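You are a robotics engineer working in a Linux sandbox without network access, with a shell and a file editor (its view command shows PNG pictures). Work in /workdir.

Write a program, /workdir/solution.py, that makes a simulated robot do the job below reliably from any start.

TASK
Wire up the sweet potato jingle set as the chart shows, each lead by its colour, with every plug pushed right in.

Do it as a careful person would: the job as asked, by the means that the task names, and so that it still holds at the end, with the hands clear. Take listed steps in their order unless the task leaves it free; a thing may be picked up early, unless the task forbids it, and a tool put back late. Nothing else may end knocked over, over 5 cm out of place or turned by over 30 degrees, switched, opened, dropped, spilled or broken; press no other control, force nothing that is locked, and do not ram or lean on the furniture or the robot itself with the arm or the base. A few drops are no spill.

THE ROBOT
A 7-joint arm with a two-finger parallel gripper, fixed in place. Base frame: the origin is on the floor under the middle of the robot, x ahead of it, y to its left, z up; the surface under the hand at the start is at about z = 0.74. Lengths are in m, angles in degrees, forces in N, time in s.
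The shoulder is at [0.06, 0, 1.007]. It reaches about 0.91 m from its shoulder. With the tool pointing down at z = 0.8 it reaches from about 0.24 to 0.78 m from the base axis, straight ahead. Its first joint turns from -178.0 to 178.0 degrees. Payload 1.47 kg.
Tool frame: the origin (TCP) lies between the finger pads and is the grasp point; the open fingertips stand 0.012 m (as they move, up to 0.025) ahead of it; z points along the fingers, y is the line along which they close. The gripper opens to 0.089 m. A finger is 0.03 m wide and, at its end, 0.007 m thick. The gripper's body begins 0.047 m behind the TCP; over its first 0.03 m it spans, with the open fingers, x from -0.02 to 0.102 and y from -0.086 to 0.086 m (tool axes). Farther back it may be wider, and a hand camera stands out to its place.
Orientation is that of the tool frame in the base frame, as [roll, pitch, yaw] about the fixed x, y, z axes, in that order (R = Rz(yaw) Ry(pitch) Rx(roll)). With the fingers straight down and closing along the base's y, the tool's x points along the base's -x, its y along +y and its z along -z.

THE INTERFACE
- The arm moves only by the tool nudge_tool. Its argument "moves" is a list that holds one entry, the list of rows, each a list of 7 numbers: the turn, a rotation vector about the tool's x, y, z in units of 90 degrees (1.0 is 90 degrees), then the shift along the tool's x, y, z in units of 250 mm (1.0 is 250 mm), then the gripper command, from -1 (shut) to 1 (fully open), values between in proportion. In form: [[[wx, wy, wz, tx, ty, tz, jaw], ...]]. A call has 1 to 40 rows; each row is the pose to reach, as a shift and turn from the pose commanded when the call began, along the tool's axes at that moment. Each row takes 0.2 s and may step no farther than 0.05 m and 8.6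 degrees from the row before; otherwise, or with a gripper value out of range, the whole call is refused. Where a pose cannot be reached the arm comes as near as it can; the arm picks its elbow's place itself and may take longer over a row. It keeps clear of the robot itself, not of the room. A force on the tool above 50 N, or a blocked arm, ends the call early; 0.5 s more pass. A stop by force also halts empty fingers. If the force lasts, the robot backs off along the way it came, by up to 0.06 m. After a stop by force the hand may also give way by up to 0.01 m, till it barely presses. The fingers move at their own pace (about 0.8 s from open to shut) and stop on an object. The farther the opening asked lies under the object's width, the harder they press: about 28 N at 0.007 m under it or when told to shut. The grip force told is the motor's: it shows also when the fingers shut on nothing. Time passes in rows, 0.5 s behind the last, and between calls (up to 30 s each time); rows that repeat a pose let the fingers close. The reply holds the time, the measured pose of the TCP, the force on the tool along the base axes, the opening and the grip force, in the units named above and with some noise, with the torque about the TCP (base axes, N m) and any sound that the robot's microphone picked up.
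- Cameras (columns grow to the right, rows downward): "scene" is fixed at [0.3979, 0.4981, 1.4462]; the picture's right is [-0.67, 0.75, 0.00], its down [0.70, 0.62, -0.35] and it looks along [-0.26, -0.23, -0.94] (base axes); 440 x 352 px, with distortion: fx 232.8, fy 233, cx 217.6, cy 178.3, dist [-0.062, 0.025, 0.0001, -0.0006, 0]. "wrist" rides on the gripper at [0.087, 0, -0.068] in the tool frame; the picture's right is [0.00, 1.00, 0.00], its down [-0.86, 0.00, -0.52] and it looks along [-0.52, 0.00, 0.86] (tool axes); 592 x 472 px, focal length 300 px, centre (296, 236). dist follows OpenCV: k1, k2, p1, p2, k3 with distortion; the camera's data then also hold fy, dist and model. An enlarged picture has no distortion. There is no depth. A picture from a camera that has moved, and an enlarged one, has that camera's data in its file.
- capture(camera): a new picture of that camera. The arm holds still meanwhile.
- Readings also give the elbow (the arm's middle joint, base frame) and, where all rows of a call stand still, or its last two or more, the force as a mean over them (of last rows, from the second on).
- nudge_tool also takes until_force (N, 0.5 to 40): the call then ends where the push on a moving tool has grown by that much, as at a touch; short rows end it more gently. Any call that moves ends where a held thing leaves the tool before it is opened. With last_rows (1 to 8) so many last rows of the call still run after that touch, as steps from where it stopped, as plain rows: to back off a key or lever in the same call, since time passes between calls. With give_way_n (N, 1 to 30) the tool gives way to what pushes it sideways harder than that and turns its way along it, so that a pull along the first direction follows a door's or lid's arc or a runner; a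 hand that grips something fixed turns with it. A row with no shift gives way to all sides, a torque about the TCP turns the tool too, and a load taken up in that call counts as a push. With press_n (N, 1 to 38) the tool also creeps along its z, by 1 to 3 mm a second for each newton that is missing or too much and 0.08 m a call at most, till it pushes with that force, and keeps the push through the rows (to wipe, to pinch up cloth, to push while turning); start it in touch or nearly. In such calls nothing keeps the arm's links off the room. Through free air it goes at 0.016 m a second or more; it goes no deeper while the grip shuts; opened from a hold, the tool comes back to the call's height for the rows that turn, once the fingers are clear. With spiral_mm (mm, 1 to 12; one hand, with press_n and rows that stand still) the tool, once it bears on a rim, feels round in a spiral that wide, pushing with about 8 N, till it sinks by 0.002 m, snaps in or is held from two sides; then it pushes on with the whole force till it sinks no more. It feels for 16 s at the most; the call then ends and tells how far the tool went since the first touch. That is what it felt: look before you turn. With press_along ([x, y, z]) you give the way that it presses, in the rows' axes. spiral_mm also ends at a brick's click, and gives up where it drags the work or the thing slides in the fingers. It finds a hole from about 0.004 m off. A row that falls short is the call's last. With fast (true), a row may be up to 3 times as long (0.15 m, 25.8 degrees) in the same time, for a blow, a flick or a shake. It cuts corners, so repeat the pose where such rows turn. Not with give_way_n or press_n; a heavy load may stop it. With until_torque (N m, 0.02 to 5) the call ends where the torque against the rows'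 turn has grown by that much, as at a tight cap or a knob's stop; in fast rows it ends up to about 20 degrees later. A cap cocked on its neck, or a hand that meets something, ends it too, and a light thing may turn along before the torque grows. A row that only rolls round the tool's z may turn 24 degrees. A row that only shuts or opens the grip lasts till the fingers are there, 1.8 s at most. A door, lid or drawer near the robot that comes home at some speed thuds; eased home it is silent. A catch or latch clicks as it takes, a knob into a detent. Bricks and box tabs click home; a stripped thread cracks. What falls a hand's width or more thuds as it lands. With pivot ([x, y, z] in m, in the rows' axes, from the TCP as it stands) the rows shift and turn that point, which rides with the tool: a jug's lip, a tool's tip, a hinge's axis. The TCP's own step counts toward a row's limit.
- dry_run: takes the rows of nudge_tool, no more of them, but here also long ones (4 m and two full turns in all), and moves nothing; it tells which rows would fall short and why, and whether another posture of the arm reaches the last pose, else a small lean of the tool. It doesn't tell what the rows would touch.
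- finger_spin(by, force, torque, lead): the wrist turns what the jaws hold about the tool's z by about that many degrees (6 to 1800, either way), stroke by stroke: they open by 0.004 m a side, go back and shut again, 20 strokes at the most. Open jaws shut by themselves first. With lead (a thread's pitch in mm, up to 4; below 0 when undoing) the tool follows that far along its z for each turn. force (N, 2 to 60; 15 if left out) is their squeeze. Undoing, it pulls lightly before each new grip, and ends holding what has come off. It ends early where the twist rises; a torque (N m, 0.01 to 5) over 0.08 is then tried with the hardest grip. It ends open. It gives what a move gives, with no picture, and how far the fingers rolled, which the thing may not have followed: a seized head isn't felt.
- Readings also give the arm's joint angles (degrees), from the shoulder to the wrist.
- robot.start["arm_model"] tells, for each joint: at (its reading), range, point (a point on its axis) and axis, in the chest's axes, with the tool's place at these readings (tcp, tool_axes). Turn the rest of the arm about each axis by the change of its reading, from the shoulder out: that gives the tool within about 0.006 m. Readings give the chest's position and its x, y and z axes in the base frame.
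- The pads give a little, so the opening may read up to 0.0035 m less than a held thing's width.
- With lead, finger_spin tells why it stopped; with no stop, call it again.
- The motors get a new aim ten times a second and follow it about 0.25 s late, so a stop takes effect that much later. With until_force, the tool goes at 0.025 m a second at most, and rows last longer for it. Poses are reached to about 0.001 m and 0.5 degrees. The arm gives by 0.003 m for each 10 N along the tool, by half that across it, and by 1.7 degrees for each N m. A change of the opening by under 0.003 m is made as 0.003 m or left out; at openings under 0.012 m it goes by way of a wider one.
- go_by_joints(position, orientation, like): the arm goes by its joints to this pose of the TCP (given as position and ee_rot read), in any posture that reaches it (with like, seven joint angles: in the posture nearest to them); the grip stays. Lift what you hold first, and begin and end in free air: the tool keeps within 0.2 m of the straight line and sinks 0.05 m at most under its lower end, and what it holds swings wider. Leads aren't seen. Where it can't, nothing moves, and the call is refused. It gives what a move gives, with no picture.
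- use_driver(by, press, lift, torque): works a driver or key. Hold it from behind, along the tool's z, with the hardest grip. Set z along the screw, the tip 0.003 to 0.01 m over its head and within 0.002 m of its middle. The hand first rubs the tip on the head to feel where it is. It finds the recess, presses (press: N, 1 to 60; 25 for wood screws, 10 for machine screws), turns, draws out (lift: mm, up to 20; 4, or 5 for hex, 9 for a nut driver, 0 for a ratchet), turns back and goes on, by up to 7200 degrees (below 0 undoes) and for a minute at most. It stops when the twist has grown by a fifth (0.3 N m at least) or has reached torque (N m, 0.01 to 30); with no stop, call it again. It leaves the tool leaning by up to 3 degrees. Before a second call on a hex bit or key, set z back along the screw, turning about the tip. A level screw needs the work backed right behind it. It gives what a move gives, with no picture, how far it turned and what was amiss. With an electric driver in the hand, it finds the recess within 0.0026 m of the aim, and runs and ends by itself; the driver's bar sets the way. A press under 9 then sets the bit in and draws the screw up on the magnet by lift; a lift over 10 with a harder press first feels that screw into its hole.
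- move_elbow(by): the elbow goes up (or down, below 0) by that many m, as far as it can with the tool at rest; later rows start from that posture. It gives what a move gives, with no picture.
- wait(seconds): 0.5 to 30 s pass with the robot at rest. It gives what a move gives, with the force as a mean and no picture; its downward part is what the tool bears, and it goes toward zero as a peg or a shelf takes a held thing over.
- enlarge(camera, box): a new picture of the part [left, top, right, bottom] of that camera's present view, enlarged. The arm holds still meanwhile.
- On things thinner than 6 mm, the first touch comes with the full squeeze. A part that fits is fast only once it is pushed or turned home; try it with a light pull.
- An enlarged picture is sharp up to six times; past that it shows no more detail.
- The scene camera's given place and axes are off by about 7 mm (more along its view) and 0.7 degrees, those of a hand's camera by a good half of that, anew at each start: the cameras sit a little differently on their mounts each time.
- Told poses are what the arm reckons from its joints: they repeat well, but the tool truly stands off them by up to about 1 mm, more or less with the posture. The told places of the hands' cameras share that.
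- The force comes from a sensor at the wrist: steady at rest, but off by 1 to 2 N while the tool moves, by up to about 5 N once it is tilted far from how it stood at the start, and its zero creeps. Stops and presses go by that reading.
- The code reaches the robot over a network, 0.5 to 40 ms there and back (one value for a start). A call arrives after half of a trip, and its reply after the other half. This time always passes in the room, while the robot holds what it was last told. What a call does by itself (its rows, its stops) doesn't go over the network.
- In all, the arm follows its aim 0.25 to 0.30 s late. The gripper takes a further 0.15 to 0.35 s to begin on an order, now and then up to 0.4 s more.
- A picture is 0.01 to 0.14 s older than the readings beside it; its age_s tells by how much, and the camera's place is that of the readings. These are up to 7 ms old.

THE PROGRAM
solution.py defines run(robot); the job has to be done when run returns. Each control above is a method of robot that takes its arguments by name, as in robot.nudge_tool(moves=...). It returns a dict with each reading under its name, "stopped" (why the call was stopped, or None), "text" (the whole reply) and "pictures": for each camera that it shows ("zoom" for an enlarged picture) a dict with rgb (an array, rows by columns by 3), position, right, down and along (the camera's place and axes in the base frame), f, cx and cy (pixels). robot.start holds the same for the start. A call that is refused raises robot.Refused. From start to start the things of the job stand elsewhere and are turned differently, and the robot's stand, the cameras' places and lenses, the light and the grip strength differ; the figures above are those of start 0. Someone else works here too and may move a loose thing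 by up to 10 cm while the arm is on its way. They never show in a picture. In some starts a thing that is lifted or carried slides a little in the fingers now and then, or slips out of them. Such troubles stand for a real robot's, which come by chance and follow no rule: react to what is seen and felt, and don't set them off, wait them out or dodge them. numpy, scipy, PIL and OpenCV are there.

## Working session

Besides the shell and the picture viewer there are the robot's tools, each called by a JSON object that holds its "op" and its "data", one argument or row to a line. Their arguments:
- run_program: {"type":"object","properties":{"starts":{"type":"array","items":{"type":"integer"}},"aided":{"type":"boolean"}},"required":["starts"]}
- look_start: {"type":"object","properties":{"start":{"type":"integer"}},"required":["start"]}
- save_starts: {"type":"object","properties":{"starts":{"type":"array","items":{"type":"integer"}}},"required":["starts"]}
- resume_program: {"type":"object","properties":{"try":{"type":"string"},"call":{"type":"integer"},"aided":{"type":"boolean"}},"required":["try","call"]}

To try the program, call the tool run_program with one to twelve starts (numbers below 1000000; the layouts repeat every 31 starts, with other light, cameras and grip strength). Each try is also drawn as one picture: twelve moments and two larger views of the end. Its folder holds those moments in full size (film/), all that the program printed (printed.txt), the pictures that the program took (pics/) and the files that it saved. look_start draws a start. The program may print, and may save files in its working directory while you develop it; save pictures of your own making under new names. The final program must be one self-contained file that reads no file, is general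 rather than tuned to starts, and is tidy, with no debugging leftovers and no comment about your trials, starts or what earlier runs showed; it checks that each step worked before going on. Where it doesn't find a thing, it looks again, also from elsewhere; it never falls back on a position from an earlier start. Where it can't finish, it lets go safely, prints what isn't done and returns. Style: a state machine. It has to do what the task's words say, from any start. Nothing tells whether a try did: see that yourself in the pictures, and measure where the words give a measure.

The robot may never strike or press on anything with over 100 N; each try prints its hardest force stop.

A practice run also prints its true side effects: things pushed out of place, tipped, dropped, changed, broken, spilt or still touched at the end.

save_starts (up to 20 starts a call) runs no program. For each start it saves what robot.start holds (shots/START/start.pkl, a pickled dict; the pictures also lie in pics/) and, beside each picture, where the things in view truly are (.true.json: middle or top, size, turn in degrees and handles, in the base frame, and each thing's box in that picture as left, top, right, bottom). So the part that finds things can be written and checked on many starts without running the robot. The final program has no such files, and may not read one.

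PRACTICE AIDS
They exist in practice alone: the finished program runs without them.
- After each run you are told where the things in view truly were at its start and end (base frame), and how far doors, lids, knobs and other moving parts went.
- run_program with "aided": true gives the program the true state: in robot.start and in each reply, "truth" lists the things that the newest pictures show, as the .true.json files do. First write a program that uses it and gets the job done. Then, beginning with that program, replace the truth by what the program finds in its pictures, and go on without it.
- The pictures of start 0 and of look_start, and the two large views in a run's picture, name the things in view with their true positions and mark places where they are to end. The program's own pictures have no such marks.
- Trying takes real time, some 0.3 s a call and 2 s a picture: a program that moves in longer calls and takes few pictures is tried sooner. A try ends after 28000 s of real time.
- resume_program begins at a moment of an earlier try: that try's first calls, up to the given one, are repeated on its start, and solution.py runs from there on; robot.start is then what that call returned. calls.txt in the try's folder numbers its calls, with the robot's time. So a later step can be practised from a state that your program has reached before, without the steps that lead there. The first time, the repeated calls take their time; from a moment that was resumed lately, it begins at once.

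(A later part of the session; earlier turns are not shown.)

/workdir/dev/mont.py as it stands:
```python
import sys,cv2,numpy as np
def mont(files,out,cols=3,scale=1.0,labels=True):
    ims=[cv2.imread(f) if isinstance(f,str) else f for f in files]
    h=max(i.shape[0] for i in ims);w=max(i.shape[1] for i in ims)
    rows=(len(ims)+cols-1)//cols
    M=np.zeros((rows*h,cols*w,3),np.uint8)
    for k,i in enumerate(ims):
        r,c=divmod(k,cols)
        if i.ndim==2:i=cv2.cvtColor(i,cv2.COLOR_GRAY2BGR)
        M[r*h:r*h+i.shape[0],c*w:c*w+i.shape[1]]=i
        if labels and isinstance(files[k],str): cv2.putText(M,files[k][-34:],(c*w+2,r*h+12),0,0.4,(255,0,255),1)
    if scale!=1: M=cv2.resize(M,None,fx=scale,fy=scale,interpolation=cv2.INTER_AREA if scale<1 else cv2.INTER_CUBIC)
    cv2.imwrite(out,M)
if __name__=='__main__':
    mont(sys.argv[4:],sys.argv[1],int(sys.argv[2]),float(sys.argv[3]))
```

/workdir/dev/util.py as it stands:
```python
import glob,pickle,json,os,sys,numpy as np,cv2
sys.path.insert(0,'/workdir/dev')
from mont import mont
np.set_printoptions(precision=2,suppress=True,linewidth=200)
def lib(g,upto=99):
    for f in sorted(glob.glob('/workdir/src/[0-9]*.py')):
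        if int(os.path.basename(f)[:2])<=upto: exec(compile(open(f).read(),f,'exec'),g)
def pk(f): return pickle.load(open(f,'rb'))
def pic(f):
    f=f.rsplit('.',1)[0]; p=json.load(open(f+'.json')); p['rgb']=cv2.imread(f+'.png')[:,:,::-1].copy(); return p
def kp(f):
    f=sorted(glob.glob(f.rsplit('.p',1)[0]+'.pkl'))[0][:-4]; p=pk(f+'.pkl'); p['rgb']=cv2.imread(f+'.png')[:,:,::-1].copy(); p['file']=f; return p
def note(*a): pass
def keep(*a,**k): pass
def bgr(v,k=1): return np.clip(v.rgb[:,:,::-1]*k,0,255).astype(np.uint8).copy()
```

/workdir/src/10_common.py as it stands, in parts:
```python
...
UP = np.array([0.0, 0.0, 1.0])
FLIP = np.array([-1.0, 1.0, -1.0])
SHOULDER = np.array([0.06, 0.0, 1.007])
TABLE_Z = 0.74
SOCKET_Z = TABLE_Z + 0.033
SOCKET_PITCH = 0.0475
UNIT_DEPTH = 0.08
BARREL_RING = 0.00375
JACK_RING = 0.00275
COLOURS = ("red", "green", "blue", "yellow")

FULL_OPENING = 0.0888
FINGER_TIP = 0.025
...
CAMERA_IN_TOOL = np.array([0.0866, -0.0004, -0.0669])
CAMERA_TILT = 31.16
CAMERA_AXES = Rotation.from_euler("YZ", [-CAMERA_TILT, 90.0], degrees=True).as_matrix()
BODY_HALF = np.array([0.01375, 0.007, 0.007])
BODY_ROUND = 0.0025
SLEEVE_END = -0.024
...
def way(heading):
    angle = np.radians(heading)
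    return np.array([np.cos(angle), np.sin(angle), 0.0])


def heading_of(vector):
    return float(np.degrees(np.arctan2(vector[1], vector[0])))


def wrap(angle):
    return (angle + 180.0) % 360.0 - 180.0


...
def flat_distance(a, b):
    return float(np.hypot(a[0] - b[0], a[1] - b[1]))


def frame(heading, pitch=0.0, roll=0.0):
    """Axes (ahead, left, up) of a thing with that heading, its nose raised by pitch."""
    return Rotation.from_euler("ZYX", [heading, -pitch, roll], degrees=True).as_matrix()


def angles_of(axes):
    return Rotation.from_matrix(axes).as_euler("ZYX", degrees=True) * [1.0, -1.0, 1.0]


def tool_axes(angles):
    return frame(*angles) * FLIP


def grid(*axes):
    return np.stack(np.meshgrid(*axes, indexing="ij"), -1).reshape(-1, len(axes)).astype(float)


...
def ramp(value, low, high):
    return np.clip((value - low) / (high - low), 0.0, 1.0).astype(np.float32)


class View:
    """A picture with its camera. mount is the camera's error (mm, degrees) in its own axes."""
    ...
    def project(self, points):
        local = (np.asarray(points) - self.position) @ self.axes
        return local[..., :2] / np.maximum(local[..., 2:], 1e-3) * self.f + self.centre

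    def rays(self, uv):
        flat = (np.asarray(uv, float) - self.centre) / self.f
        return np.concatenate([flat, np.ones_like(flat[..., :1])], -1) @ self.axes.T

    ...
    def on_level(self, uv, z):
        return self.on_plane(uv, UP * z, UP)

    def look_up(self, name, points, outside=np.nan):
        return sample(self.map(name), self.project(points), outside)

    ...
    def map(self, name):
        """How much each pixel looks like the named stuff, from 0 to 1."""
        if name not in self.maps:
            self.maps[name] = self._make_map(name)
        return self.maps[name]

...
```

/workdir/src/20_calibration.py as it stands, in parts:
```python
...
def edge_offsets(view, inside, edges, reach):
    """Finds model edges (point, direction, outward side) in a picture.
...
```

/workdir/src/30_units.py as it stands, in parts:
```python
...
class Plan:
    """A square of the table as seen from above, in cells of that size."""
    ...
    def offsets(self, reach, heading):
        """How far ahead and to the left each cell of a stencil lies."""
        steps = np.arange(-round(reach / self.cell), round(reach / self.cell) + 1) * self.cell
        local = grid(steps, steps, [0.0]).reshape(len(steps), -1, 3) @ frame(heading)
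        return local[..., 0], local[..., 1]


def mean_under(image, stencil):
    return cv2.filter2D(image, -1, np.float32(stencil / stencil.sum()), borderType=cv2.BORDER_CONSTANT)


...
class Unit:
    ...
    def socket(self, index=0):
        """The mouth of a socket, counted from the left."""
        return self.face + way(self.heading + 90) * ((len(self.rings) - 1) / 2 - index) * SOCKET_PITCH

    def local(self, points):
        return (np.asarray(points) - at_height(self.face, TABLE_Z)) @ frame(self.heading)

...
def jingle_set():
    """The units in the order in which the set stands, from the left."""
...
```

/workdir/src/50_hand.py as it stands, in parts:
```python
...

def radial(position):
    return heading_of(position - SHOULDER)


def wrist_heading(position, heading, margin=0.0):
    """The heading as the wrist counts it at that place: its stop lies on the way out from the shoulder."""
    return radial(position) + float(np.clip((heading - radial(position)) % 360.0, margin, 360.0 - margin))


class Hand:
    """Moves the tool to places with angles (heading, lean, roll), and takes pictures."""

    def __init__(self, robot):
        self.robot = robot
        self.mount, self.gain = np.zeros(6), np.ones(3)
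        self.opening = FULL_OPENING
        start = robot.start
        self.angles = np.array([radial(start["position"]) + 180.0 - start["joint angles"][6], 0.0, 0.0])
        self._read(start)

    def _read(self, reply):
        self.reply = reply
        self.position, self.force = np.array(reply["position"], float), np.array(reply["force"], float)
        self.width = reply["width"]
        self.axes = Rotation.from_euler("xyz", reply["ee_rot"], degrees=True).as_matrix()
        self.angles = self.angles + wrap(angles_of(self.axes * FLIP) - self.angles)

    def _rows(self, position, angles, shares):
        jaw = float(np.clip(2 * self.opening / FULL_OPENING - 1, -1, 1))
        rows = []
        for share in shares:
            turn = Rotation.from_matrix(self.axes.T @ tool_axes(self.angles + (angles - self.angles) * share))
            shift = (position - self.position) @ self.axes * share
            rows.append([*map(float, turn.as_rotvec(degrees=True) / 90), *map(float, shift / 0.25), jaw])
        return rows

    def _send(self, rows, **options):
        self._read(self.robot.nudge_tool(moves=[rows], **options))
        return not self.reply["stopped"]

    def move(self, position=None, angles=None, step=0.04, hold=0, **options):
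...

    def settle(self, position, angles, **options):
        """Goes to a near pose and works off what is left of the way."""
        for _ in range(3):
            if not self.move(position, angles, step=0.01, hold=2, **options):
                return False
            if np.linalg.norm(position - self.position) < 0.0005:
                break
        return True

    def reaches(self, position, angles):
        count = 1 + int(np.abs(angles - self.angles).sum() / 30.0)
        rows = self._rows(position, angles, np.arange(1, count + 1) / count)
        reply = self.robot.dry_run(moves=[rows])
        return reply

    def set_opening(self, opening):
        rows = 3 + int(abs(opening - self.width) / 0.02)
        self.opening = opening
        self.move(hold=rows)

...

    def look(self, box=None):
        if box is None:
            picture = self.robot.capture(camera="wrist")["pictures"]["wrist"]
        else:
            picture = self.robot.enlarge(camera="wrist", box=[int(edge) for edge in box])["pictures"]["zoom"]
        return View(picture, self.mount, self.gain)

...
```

View /tmp/m1.png

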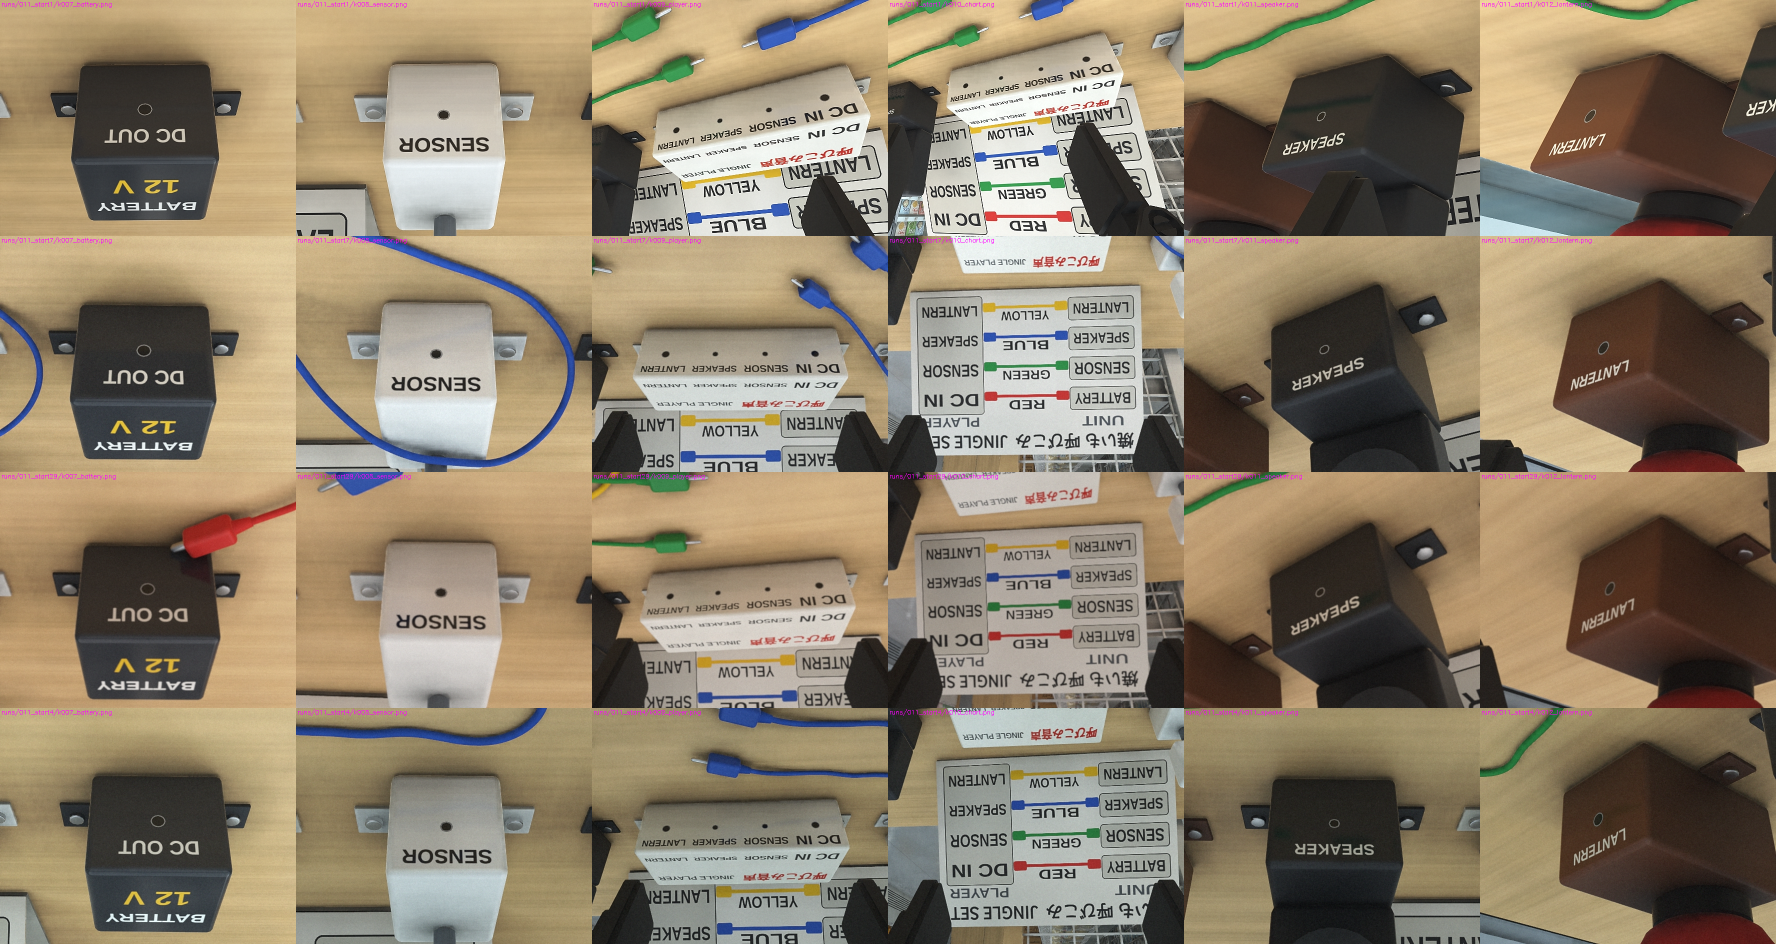

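```bash
cd /workdir && python3 - <<'E'
p='/workdir/src/50_hand.py'; s=open(p).read()
a=s.index('def radial'); b=s.index('    def settle')
s=s[:a]+'''def radial(position):
    return heading_of(position - SHOULDER)


def wrist_heading(position, heading):
    """The heading as the wrist counts it at that place: its stop lies on the way out from the shoulder."""
    return radial(position) + (heading - radial(position)) % 360.0


def posture(position, angles):
    """The span from shoulder to wrist and the last joint's angle at that pose, with the elbow on top."""
    x, y, z = tool_axes(angles).T
    outward = way(radial(position))
    for _ in range(8):
        wrist = position - WRIST_BACK * z - WRIST_OFFSET * outward - SHOULDER
        span = np.linalg.norm(wrist)
        bend = np.arccos(np.clip((span ** 2 + FOREARM ** 2 - UPPER_ARM ** 2) / (2 * span * FOREARM), -1, 1))
        forearm = frame(heading_of(wrist), np.degrees(np.arcsin(wrist[2] / span) - bend) - FOREARM_CRANK)[:, 0]
        outward = forearm - z * (forearm @ z)
        outward /= np.linalg.norm(outward)
    upright = radial(position) + 180.0 - angles[0]
    return span, upright + wrap(heading_of([outward @ x, -outward @ y]) - upright)


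def within_reach(position, angles):
    span, turn = posture(position, angles)
    return span < LONGEST_SPAN and abs(turn) < WIDEST_TURN


def tilt_of(angles):
    return Rotation.from_matrix(frame(*angles) @ frame(angles[0]).T).as_rotvec(degrees=True)


def camera_pose(target, heading, dip, distance):
    """The pose from which the camera looks down by dip at the target, as near that heading as can be."""
    for change in (0, -6, 6, -12, 12, -20, 20):
        angles = np.array([heading + change, 90.0 - dip - CAMERA_TILT, 0.0])
        position = target - tool_axes(angles) @ (CAMERA_IN_TOOL + CAMERA_AXES[:, 2] * distance)
        angles[0] = wrist_heading(position, angles[0])
        if within_reach(position, angles):
            break
    return position, angles


class Hand:
    """Moves the tool to places with angles (heading, lean, roll), and takes pictures."""

    def __init__(self, robot):
        self.robot = robot
        self.mount, self.gain = np.zeros(6), np.ones(3)
        self.opening = FULL_OPENING
        self._read(robot.start)

    def _read(self, reply):
        self.reply = reply
        self.position, self.force = np.array(reply["position"], float), np.array(reply["force"], float)
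        self.width, self.joints = reply["width"], np.array(reply["joint angles"], float)
        self.axes = Rotation.from_euler("xyz", reply["ee_rot"], degrees=True).as_matrix()
        self.angles = angles_of(self.axes * FLIP)
        counted = radial(self.position) + 180.0 - self.joints[6]
        self.angles[0] = counted + wrap(self.angles[0] - counted)

    def _rows(self, position, angles, shares):
        jaw = float(np.clip(2 * self.opening / FULL_OPENING - 1, -1, 1))
        start, end = (np.r_[tilt_of(pose), pose[0]] for pose in (self.angles, angles))
        rows = []
        for share in shares:
            *tilt, heading = start + (end - start) * share
            axes = Rotation.from_rotvec(tilt, degrees=True).as_matrix() @ tool_axes([heading])
            turn = Rotation.from_matrix(self.axes.T @ axes).as_rotvec(degrees=True)
            shift = (position - self.position) @ self.axes * share
            rows.append([*map(float, turn / 90.0), *map(float, shift / 0.25), jaw])
        return rows

    def move(self, position=None, angles=None, step=0.04, hold=0, **options):
        """Goes in a straight line, turning evenly; tells whether nothing stopped it."""
        position = self.position if position is None else np.asarray(position, float)
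        angles = self.angles if angles is None else np.asarray(angles, float)
        for _ in range(8):
            turn = np.linalg.norm(tilt_of(angles) - tilt_of(self.angles) + UP * (angles[0] - self.angles[0]))
            count = 1 + int(max(np.linalg.norm(position - self.position) / step, turn / 7.5))
            shares = np.minimum(np.arange(1, count + hold + 1) / count, 1.0)
            self._read(self.robot.nudge_tool(moves=[self._rows(position, angles, shares[:40])], **options))
            if self.reply["stopped"] or "out of reach" in self.reply["text"]:
                break
            if len(shares) <= 40:
                return True
        return False

'''+s[b:]
a=s.index('    def reaches'); b=s.index('    def set_opening'); s=s[:a]+s[b:]
a=s.index('    def aim'); b=s.index('    def look(self'); s=s[:a]+s[b:]
open(p,'w').write(s)
p='/workdir/src/10_common.py'; s=open(p).read()
s=s.replace('''SHOULDER = np.array([0.06, 0.0, 1.007])
''','')
s=s.replace('''FULL_OPENING = ''','''SHOULDER = np.array([0.06, 0.0, 1.007])
UPPER_ARM, FOREARM, FOREARM_CRANK = 0.2977, 0.3512, 12.75
WRIST_BACK, WRIST_OFFSET = 0.247, 0.076
LONGEST_SPAN, WIDEST_TURN = 0.64, 173.0

FULL_OPENING = ''',1)
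open(p,'w').write(s)
E
cat > src/32_sockets.py <<'E'


def face_image(view, name, centre, heading, across, heights):
    """The named map on an upright plane through centre: one row for each height above it."""
    points = centre + heights[:, None, None] * UP + across[:, None] * way(heading + 90)
    return view.look_up(name, points), points


def find_ring(view, centre, heading, radius, reach, surround=0.01):
    """The mouth of the socket near centre, or None: a dark spot in a lighter ring on a plain face."""
    cell = 0.0002
    steps = np.arange(-reach - surround, reach + surround, cell)
    grey, points = face_image(view, "grey", centre, heading, steps, steps)
    light = cv2.GaussianBlur(np.log(np.nan_to_num(grey) + 0.1), (0, 0), 1.0)
    middle = cv2.GaussianBlur(light, (0, 0), radius / cell / 3)
    rises = np.array([ndimage.shift(light, way(angle)[:2] * (radius - 0.0001) / cell, order=1, mode="nearest")
                      - middle for angle in range(0, 360, 20)])
    distance = np.linalg.norm(grid(*[np.arange(-surround, surround + cell / 2, cell)] * 2), axis=1)
    around = ((distance > radius + 0.0012) & (distance < surround)).reshape(2 * round(surround / cell) + 1, -1)
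    clutter = mean_under(np.abs(light - middle), around) / np.maximum(rises.mean(0), 0.05)
    score = np.minimum(np.sort(rises, 0)[2], 0.3) * ramp(clutter, 0.4, 0.1)
    score *= np.abs(points - centre).max(2) < reach
    find_ring.dbg = score.max(), clutter.ravel()[np.argmax(score)], (score * (np.linalg.norm(points - points.reshape(-1, 3)[np.argmax(score)], axis=2) > .004)).max()  #dev
    if score.max() < 0.03:
        return None
    near = np.linalg.norm(points - points.reshape(-1, 3)[np.argmax(score)], axis=2) < 0.002
    strength = rises.mean(0) * near
    weight = np.maximum(strength - 0.85 * strength.max(), 0.0)
    return view.on_level(view.project(np.tensordot(weight, points, 2) / weight.sum()), SOCKET_Z)


def face_heading(view, unit):
    """The heading at which the edges and the lettering of a face lie most nearly level."""
    across = np.arange(0.005 - unit.width / 2, unit.width / 2 - 0.005, 0.0005)
    heights = np.arange(-0.04, 0.035, 0.00025)
    headings = unit.heading + np.arange(-12, 12.1, 0.25)
    sharpness = []
    for heading in headings:
        grey, _ = face_image(view, "grey", unit.face, heading, across, heights)
        lead, _ = face_image(view, "lead", unit.face, heading, across, heights)
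        plain = cv2.dilate(np.nan_to_num(lead), np.ones((13, 5))) < 0.6
        sharpness.append((np.nansum(np.gradient(grey, axis=0) * plain, 1) ** 2).sum())
    return float(headings[np.argmax(ndimage.gaussian_filter1d(sharpness, 2.0))])


def refine_unit(view, unit, reach=0.022):
    """Sets the unit's face and heading from a near view of its sockets; tells whether they showed."""
    mouths = {index: find_ring(view, unit.socket(index), unit.heading, radius, reach)
              for index, radius in enumerate(unit.rings)}
    mouths = {index: mouth for index, mouth in mouths.items() if mouth is not None}
    if len(mouths) < min(len(unit.rings), 3):
        return False
    if len(mouths) > 1:
        pitch = np.polyfit(list(mouths), np.array(list(mouths.values())), 1)[0]
        unit.pitch = np.linalg.norm(pitch)  #dev
        if abs(np.linalg.norm(pitch) - SOCKET_PITCH) > 0.002:
            return False
        unit.heading = heading_of(pitch) + 90.0
    shifts = np.array([mouth - unit.socket(index) for index, mouth in mouths.items()])
    unit.face = unit.face + shifts.mean(0)
    if len(mouths) == 1:
        unit.heading = face_heading(view, unit)
    return np.ptp(shifts, axis=0).max() < 0.003


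def read_chart(view, player):
    """The colours of the chart's lines from the top down, or None where they don't all show."""
    across, heights = np.arange(-0.16, 0.16, 0.002), np.arange(-0.03, 0.26, 0.002)
    lines = []
    for colour in COLOURS:
        image, _ = face_image(view, colour, player.face + way(player.heading) * 0.22, player.heading,
                              across, heights)
        bars = cv2.morphologyEx(cv2.dilate(np.nan_to_num(image), np.ones((7, 1))), cv2.MORPH_OPEN, np.ones((1, 35)))
        labels, count = ndimage.label(bars > 0.12)
        if count == 0:
            return None
        strongest = 1 + np.argmax(ndimage.sum(bars, labels, range(1, count + 1)))
        lines.append((*ndimage.center_of_mass(labels == strongest), colour))
    rows, columns, colours = zip(*sorted(lines, reverse=True))
    gaps = -np.diff(rows)
    return colours if gaps.min() > max(8, 0.6 * gaps.max()) and np.ptp(columns) < 30 else None
E
cat > dev/t_sock.py <<'E'
from util import *
lib(globals(),50)
for d in sorted(glob.glob(sys.argv[1])):
    out=[]
    for u in jingle_set():
        p=kp(f'{d}/k*_{u.name}'); v=View(p,p['mount'],p['gain']); u.face,u.heading=p['face'],p['heading']
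        ok=refine_unit(v,u); 
        hs=np.arange(-.042,-.024,.0001); w,_=face_image(v,'wood',u.face,u.heading,np.arange(-.015,.015,.001),hs); foot=hs[np.argmin(np.gradient(ndimage.gaussian_filter1d(np.nanmean(w,1),3)))]
        out.append('%s%s %.2f/%.2f/%.2f d%3.0f %3.0f h%.1f f%.1f'%(u.name[:2],'' if ok else '!!',*find_ring.dbg,*u.local(p['face'])[:2]*1e3,u.heading,foot*-1e3))
        if u.name=='player':
            out.append('p%.1f fh%.1f'%(getattr(u,'pitch',0)*1e3,face_heading(v,u))); p=kp(f'{d}/k*_chart'); c=read_chart(View(p,p['mount'],p['gain']),u); out.append(str(c==COLOURS or c))
    print(d[-2:],' | '.join(out))
for l in open('runs/011_start1/log.txt'):
    t=l.split()
    if t[0][0]=='#' and int(t[0][1:])<19: pos=np.array(t[2:5],float); a=np.array(t[6:9],float); a[0]=wrist_heading(pos,a[0]); print('%.3f %.0f'%posture(pos,a),t[17],t[21],end=' | ')
E
python3 dev/t_sock.py 'runs/011*'
```

```text
t1 ba 0.30/0.02/0.27 d  8   3 h45.1 f33.3 | se 0.30/0.01/0.17 d  3   2 h45.1 f30.5 | pl 0.30/0.02/0.30 d  2  -2 h45.0 f30.4 | p47.7 fh45.0 | True | sp 0.30/0.02/0.19 d  5   6 h45.1 f32.9 | la 0.30/0.02/0.00 d  2  -5 h45.1 f30.3
10 ba 0.30/0.03/0.27 d 15   2 h44.7 f33.4 | se 0.30/0.01/0.16 d  3   1 h44.5 f31.4 | pl 0.30/0.02/0.20 d  0  -0 h44.5 f30.5 | p48.1 fh44.5 | None | sp 0.30/0.03/0.21 d  6   6 h44.7 f32.9 | la 0.30/0.03/0.02 d  6   4 h45.0 f37.8
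13 ba 0.30/0.03/0.27 d 10  -2 h45.1 f33.4 | se 0.30/0.01/0.19 d  4   3 h44.8 f31.1 | pl 0.30/0.02/0.30 d  1   1 h45.0 f30.8 | p47.5 fh45.2 | True | sp 0.30/0.03/0.22 d 10   5 h44.8 f32.7 | la 0.30/0.02/0.12 d 16   1 h44.8 f29.7
25 ba 0.30/0.03/0.27 d 20   4 h45.0 f33.0 | se 0.30/0.01/0.19 d  1  -0 h44.8 f30.3 | pl 0.30/0.02/0.30 d  0   1 h45.0 f30.0 | p47.9 fh45.0 | None | sp 0.30/0.02/0.20 d  3   6 h45.0 f33.3 | la 0.30/0.02/0.00 d  4   3 h45.0 f32.6
27 ba 0.30/0.03/0.27 d 12  -3 h45.2 f33.4 | se 0.30/0.01/0.17 d  3   4 h44.9 f32.8 | pl 0.30/0.02/0.18 d  9   6 h44.9 f34.3 | p47.8 fh45.2 | None | sp!! 0.00/0.14/0.00 d  0   0 h44.4 f42.0 | la!! -0.00/0.00/-0.00 d  0   0 h44.4 f42.0
29 ba 0.30/0.05/0.25 d  6   1 h45.2 f33.2 | se 0.30/0.01/0.17 d  3   3 h44.7 f30.5 | pl 0.30/0.02/0.16 d  3  -2 h44.9 f29.7 | p47.5 fh45.2 | True | sp 0.30/0.04/0.23 d  8   4 h44.7 f32.9 | la 0.30/0.04/0.04 d 14   1 h45.0 f32.6
t3 ba 0.30/0.02/0.26 d  1   1 h45.2 f33.1 | se 0.30/0.01/0.16 d -3   1 h45.2 f30.7 | pl 0.30/0.02/0.18 d  1   0 h45.1 f30.2 | p47.8 fh45.3 | None | sp 0.30/0.02/0.19 d  3  -1 h45.2 f33.2 | la 0.30/0.02/0.02 d  9   3 h45.2 f30.3
t4 ba 0.30/0.04/0.27 d  7  -3 h45.4 f32.9 | se 0.30/0.01/0.16 d  1   1 h45.1 f32.8 | pl 0.30/0.03/0.30 d  1   2 h45.3 f34.1 | p47.8 fh45.5 | None | sp 0.30/0.04/0.20 d  5   1 h45.1 f33.1 | la 0.30/0.03/0.18 d 20   4 h45.1 f32.8
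t6 ba 0.30/0.03/0.26 d  8  -4 h45.1 f33.1 | se 0.30/0.01/0.13 d-10   0 h44.8 f39.7 | pl 0.30/0.02/0.25 d  1   1 h44.9 f30.0 | p47.8 fh45.2 | None | sp 0.30/0.02/0.21 d  1   2 h44.8 f32.4 | la 0.30/0.03/0.01 d  7   4 h44.8 f32.8
t7 ba 0.30/0.04/0.26 d  4   2 h45.2 f32.9 | se 0.30/0.01/0.18 d -0   3 h45.0 f31.4 | pl 0.30/0.02/0.18 d  1  -1 h45.2 f30.0 | p47.9 fh45.5 | True | sp 0.30/0.04/0.20 d  6   1 h45.2 f33.0 | la 0.30/0.03/0.01 d 11   6 h45.5 f30.7
0.463 -93 1 -93 | 0.410 9 6 6 | 0.364 -91 -8 -92 | 0.364 -91 -8 -92 | 0.351 -133 1 -134 | 0.325 -148 -12 -141 | 0.348 -118 -4 -116 | 0.442 -118 4 -116 | 0.355 -132 1 -132 | 0.341 104 -24 106 | /workdir/dev/t_sock.py:8: RuntimeWarning: Mean of empty slice
  hs=np.arange(-.042,-.024,.0001); w,_=face_image(v,'wood',u.face,u.heading,np.arange(-.015,.015,.001),hs); foot=hs[np.argmin(np.gradient(ndimage.gaussian_filter1d(np.nanmean(w,1),3)))]
```

```bash
cd /workdir && python3 - <<'E'
p='/workdir/src/32_sockets.py'; s=open(p).read()
s=s.replace('''    clutter = mean_under(np.abs(light - middle), around) / np.maximum(rises.mean(0), 0.05)
    score = np.minimum(np.sort(rises, 0)[2], 0.3) * ramp(clutter, 0.4, 0.1)
    score *= np.abs(points - centre).max(2) < reach
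''','''    clutter = mean_under(np.abs(light - middle), around) + 0.005
    score = np.minimum(np.sort(rises, 0)[2], 0.5) / clutter * (np.abs(points - centre).max(2) < reach)
''').replace("if score.max() < 0.03:","if score.max() < 7.0:")
open(p,'w').write(s)
E
cat > src/40_plugs.py <<'E'


# ---------------------------------------------------------------- plugs

@dataclass
class Plug:
    """A plug's body: its middle, and its axes (along the pin, left, up)."""
    colour: str
    centre: np.ndarray
    axes: np.ndarray

    @property
    def heading(self):
        return heading_of(self.axes[:, 0])

    def along(self, distance):
        return self.centre + self.axes[:, 0] * distance

    def changed(self, change):
        """The plug shifted (mm) and turned (degrees) in its own axes."""
        return Plug(self.colour, self.centre + self.axes @ change[:3] * 1e-3,
                    self.axes @ Rotation.from_rotvec(change[3:6], degrees=True).as_matrix())

    def seen_from(self, origin, axes):
        return Plug(self.colour, (self.centre - origin) @ axes, axes.T @ self.axes)

    def placed_at(self, origin, axes):
        return Plug(self.colour, origin + axes @ self.centre, axes @ self.axes)

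    def distance(self, points):
        """How far points lie outside the body and its sleeve."""
        local = (points - self.centre) @ self.axes
        body = np.linalg.norm(np.maximum(np.abs(local) - BODY_HALF + BODY_ROUND, 0.0), axis=-1) - BODY_ROUND
        x = np.clip(local[..., 0], SLEEVE_END - 0.01, 0.0)
        sleeve = np.linalg.norm(local - x[..., None] * [1, 0, 0], axis=-1) - sleeve_radius(x)
        return np.minimum(body, sleeve)

    def outline(self, camera):
        """Points of the outline seen from the camera, each with its direction and outward side."""
        eye, core, edges = (camera - self.centre) @ self.axes, BODY_HALF - BODY_ROUND, []
        corners = grid(*[(-1, 1)] * 3) * core

        def outward(point, direction):
            normal = np.cross(direction, eye - point)
            return normal / np.linalg.norm(normal)

        for direction in np.concatenate([np.eye(3), -np.eye(3)]):
            if abs(direction @ eye) > 0.93 * np.linalg.norm(eye):
                continue
            middles = corners * (direction == 0)
            middle = max(middles, key=lambda m: ((m - middles) @ outward(m, direction)).min())
            side = outward(middle, direction)
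            edges += [(middle + direction * core * share + side * BODY_ROUND, direction, side)
                      for share in np.linspace(-1, 1, 7)]
            if direction[0]:
                edges += [([x, 0, 0] + side * sleeve_radius(x), direction, side)
                          for x in np.linspace(SLEEVE_END + 0.001, -0.017, 4)]
        edges = np.array(edges) @ self.axes.T
        edges[:, 0] += self.centre
        beside = edges[:, 0] + edges[:, 2] * 0.0008
        sight = (beside - camera) / np.linalg.norm(beside - camera, axis=1, keepdims=True)
        clear = self.distance(beside[:, None] + sight[:, None] * np.linspace(-0.03, 0.03, 31)[:, None])
        return edges[clear.min(1) > 0.0003]


def sleeve_radius(x):
    return np.interp(x, [SLEEVE_END - 0.002, SLEEVE_END, -BODY_HALF[0]], [0.002, 0.00275, 0.0042])


def spot_plugs(plan, image, colour):
    """Plugs that lie on the table in a plan of one colour, the clearest first."""
    best, headings = np.zeros_like(image), np.zeros_like(image)
    for heading in range(0, 360, 10):
        ahead, left = plan.offsets(0.034, heading)
        aside = np.abs(left)
        body = mean_under(image, (np.abs(ahead) < 0.0135) & (aside < 0.007))
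        flanks = mean_under(image, (np.abs(ahead + 0.004) < 0.017) & (np.abs(aside - 0.011) < 0.003))
        nose = mean_under(image, (np.abs(ahead - 0.02) < 0.004) & (aside < 0.005))
        sleeve = mean_under(image, (np.abs(ahead + 0.023) < 0.007) & (aside < 0.002))
        score = body ** 2 * (1 - 0.7 * flanks) * (1 - 0.8 * nose) * (0.5 + 0.5 * sleeve)
        headings[score > best] = heading
        best = np.maximum(best, score)
    plugs = []
    while best.max() > 0.16 and len(plugs) < 4:
        centre = plan.best(best) + UP * LYING_Z
        plugs.append(Plug(colour, centre, frame(headings.ravel()[np.argmax(best)])))
        plugs[-1].score = best.max()  #dev
        best *= plugs[-1].distance(plan.points + UP * LYING_Z) > 0.004
    return plugs


def fit_plug(views, guess, spread):
    """The plug fitted to its outline in the views, and the share of that outline that was found.

    spread tells how far it may well be from the guess (mm and degrees, in its own axes).
    """
    change, spread = np.zeros(7), np.r_[spread, 0.1]
    for reach in (0.005, 0.003, 0.0015, 0.001):
        plug, planes, expected = guess.changed(change), [], 0
        for view in views:
            edges = plug.outline(view.position)
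            pixels = max(2.0, round(reach * view.f / np.linalg.norm(plug.centre - view.position)))
            uv, normals, found = edge_offsets(view, view.map(plug.colour), edges, pixels)
            across = np.cross(view.rays(uv + normals[:, ::-1] * [-1, 1]), view.rays(uv))
            across /= np.linalg.norm(across, axis=1, keepdims=True)
            planes.append(np.column_stack([(edges[found, 0] - plug.centre) @ plug.axes, across,
                                           across @ view.position]))
            expected += len(edges)
        planes = np.concatenate(planes)

        def gaps(trial):
            moved = guess.changed(trial)
            points = moved.centre + planes[:, :3] @ moved.axes.T
            return ((points * planes[:, 3:6]).sum(1) - planes[:, 6]) * 1e3 + trial[6]

        change = least_squares(lambda trial: np.r_[gaps(trial) / (250 * reach), trial / spread], change,
                               loss="soft_l1", max_nfev=15).x
    fit_plug.dbg = change, np.median(np.abs(gaps(change))) if len(planes) else 9  #dev
    return guess.changed(change), (np.abs(gaps(change)) < 0.5).sum() / expected
E
sed -i 's/^SOCKET_Z = TABLE_Z + 0.033/SOCKET_Z = TABLE_Z + 0.033\nLYING_Z = TABLE_Z + 0.007/' src/10_common.py
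cat > dev/t_plug.py <<'E'
from util import *
import time
lib(globals(),50); ims=[]
def tru(p,c): return [(np.array(t['centre']),t['yaw']+90) for t in p['truth'] if t['name']==c+' plug']
def err(pl,t): return np.r_[(pl.centre-t[0])@frame(t[1])*1e3,wrap(angles_of(pl.axes)-[t[1],0,0])]
E1=[];E2=[]
for d in sorted(glob.glob('runs/011*')):
    if d[-2:] in('t1','25','27'): continue
    for c in COLOURS:
        P=[kp(f'{d}/k*_{n}_{c}') for n in('top','hov')]; V=[View(p,p['mount'],p['gain']) for p in P]
        c0=V[0].on_level([296,236],LYING_Z); plan=Plan(c0,.06,.001); S=spot_plugs(plan,np.nan_to_num(V[0].look_up(c,plan.points+UP*LYING_Z)),c)
        if not S: print(d,c,'none'); continue
        g=min(S,key=lambda p:flat_distance(p.centre,c0)); t=min(tru(P[0],c),key=lambda t:flat_distance(t[0],g.centre))
        a,qa=fit_plug(V[:1],g,[5,5,.5,2,2,10]); b,qb=fit_plug(V,a,[5,5,3,5,5,10]); E1.append(err(a,t)); E2.append(err(b,t))
        print(d[-2:],c[:3],'s%.2f'%g.score,err(a,t).round(1),'%.2f'%qa,err(b,t).round(1),'%.2f sw%.2f r%.2f'%(qb,fit_plug.dbg[0][6],fit_plug.dbg[1]))
        if qb<.85 or len(ims)<2:
          for v in V:
            im=bgr(v)
            for q in v.project(b.outline(v.position)[:,0]): cv2.circle(im,tuple(int(round(a)) for a in q),2,(255,255,255),-1)
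            ims.append(im)
print(np.mean(E1,0),np.std(E1,0),np.mean(E2,0),np.std(E2,0)); mont(ims[:8],'/tmp/m1.png',4,.6)
E
python3 dev/t_plug.py; python3 dev/t_sock.py 'runs/011*9' | head -1;  python3 dev/t_sock.py 'runs/011*4' | head -1
```

```text
runs/011_start10 red none
10 gre s0.82 [-1.5 -1.2 -0.2  0.3  0.5 -0.4] 0.96 [-2.2 -1.4 -1.5  0.2  0.2 -1. ] 0.94 sw-0.09 r0.11
runs/011_start10 blue none
10 yel s0.22 [-231.4  -22.3   -0.  -127.6  -10.1    0.4] 0.21 [-238.6  -22.1   -6.2 -118.9   -8.7   30.1] 0.28 sw-0.22 r0.34
runs/011_start13 red none
runs/011_start13 green none
runs/011_start13 blue none
13 yel s0.88 [ 0.6  0.6 -0.2 -0.3  0.6  0.3] 0.91 [-0.1  0.5 -2.  -0.4  0.1  0.3] 0.82 sw-0.05 r0.09
runs/011_start29 red none
runs/011_start29 green none
runs/011_start29 blue none
runs/011_start29 yellow none
runs/011_start3 red none
t3 gre s0.79 [-2.3  0.2  0.   0.2  0.1 -6.1] 1.00 [-2.3  0.3  0.2 -0.1 -0.5 -8.3] 1.00 sw-0.02 r0.05
runs/011_start3 blue none
runs/011_start3 yellow none
runs/011_start4 red none
t4 gre s0.86 [-2.3  0.8 -0.1 -1.4 -2.6 -5.3] 1.00 [-2.3  0.5 -0.5 -2.4 -4.1 -7.2] 1.00 sw-0.06 r0.06
runs/011_start4 blue none
runs/011_start4 yellow none
runs/011_start6 red none
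runs/011_start6 green none
runs/011_start6 blue none
runs/011_start6 yellow none
runs/011_start7 red none
t7 gre s0.87 [-2.8 -0.4 -0.1  0.  -0.2 -6.4] 1.00 [-2.7 -0.7 -0.8 -0.4 -1.  -8.4] 1.00 sw-0.00 r0.05
runs/011_start7 blue none
runs/011_start7 yellow none
[-39.94  -3.73  -0.11 -21.46  -1.94  -2.92] [85.62  8.32  0.08 47.45  3.79  3.04] [-41.36  -3.83  -1.81 -20.32  -2.33   0.92] [88.19  8.19  2.09 44.09  3.19 13.49]
29 ba 20.53/0.02/4.39 d  6   1 h45.2 f33.2 | se 42.62/0.01/3.95 d  3   3 h44.7 f30.5 | pl 26.81/0.02/10.84 d  3  -2 h44.9 f29.7 | p47.5 fh45.2 | True | sp 21.67/0.02/4.21 d  8   4 h44.7 f32.9 | la 19.07/0.02/1.34 d 14   1 h45.0 f32.6
t4 ba 21.51/0.02/4.18 d  7  -3 h45.4 f32.9 | se 39.01/0.01/4.25 d  1   1 h45.1 f32.8 | pl 23.69/0.02/11.60 d  1   2 h45.3 f34.1 | p47.8 fh45.5 | None | sp 21.24/0.02/3.57 d  5   1 h45.1 f33.1 | la 17.43/0.02/3.04 d 20   4 h45.1 f32.8
```

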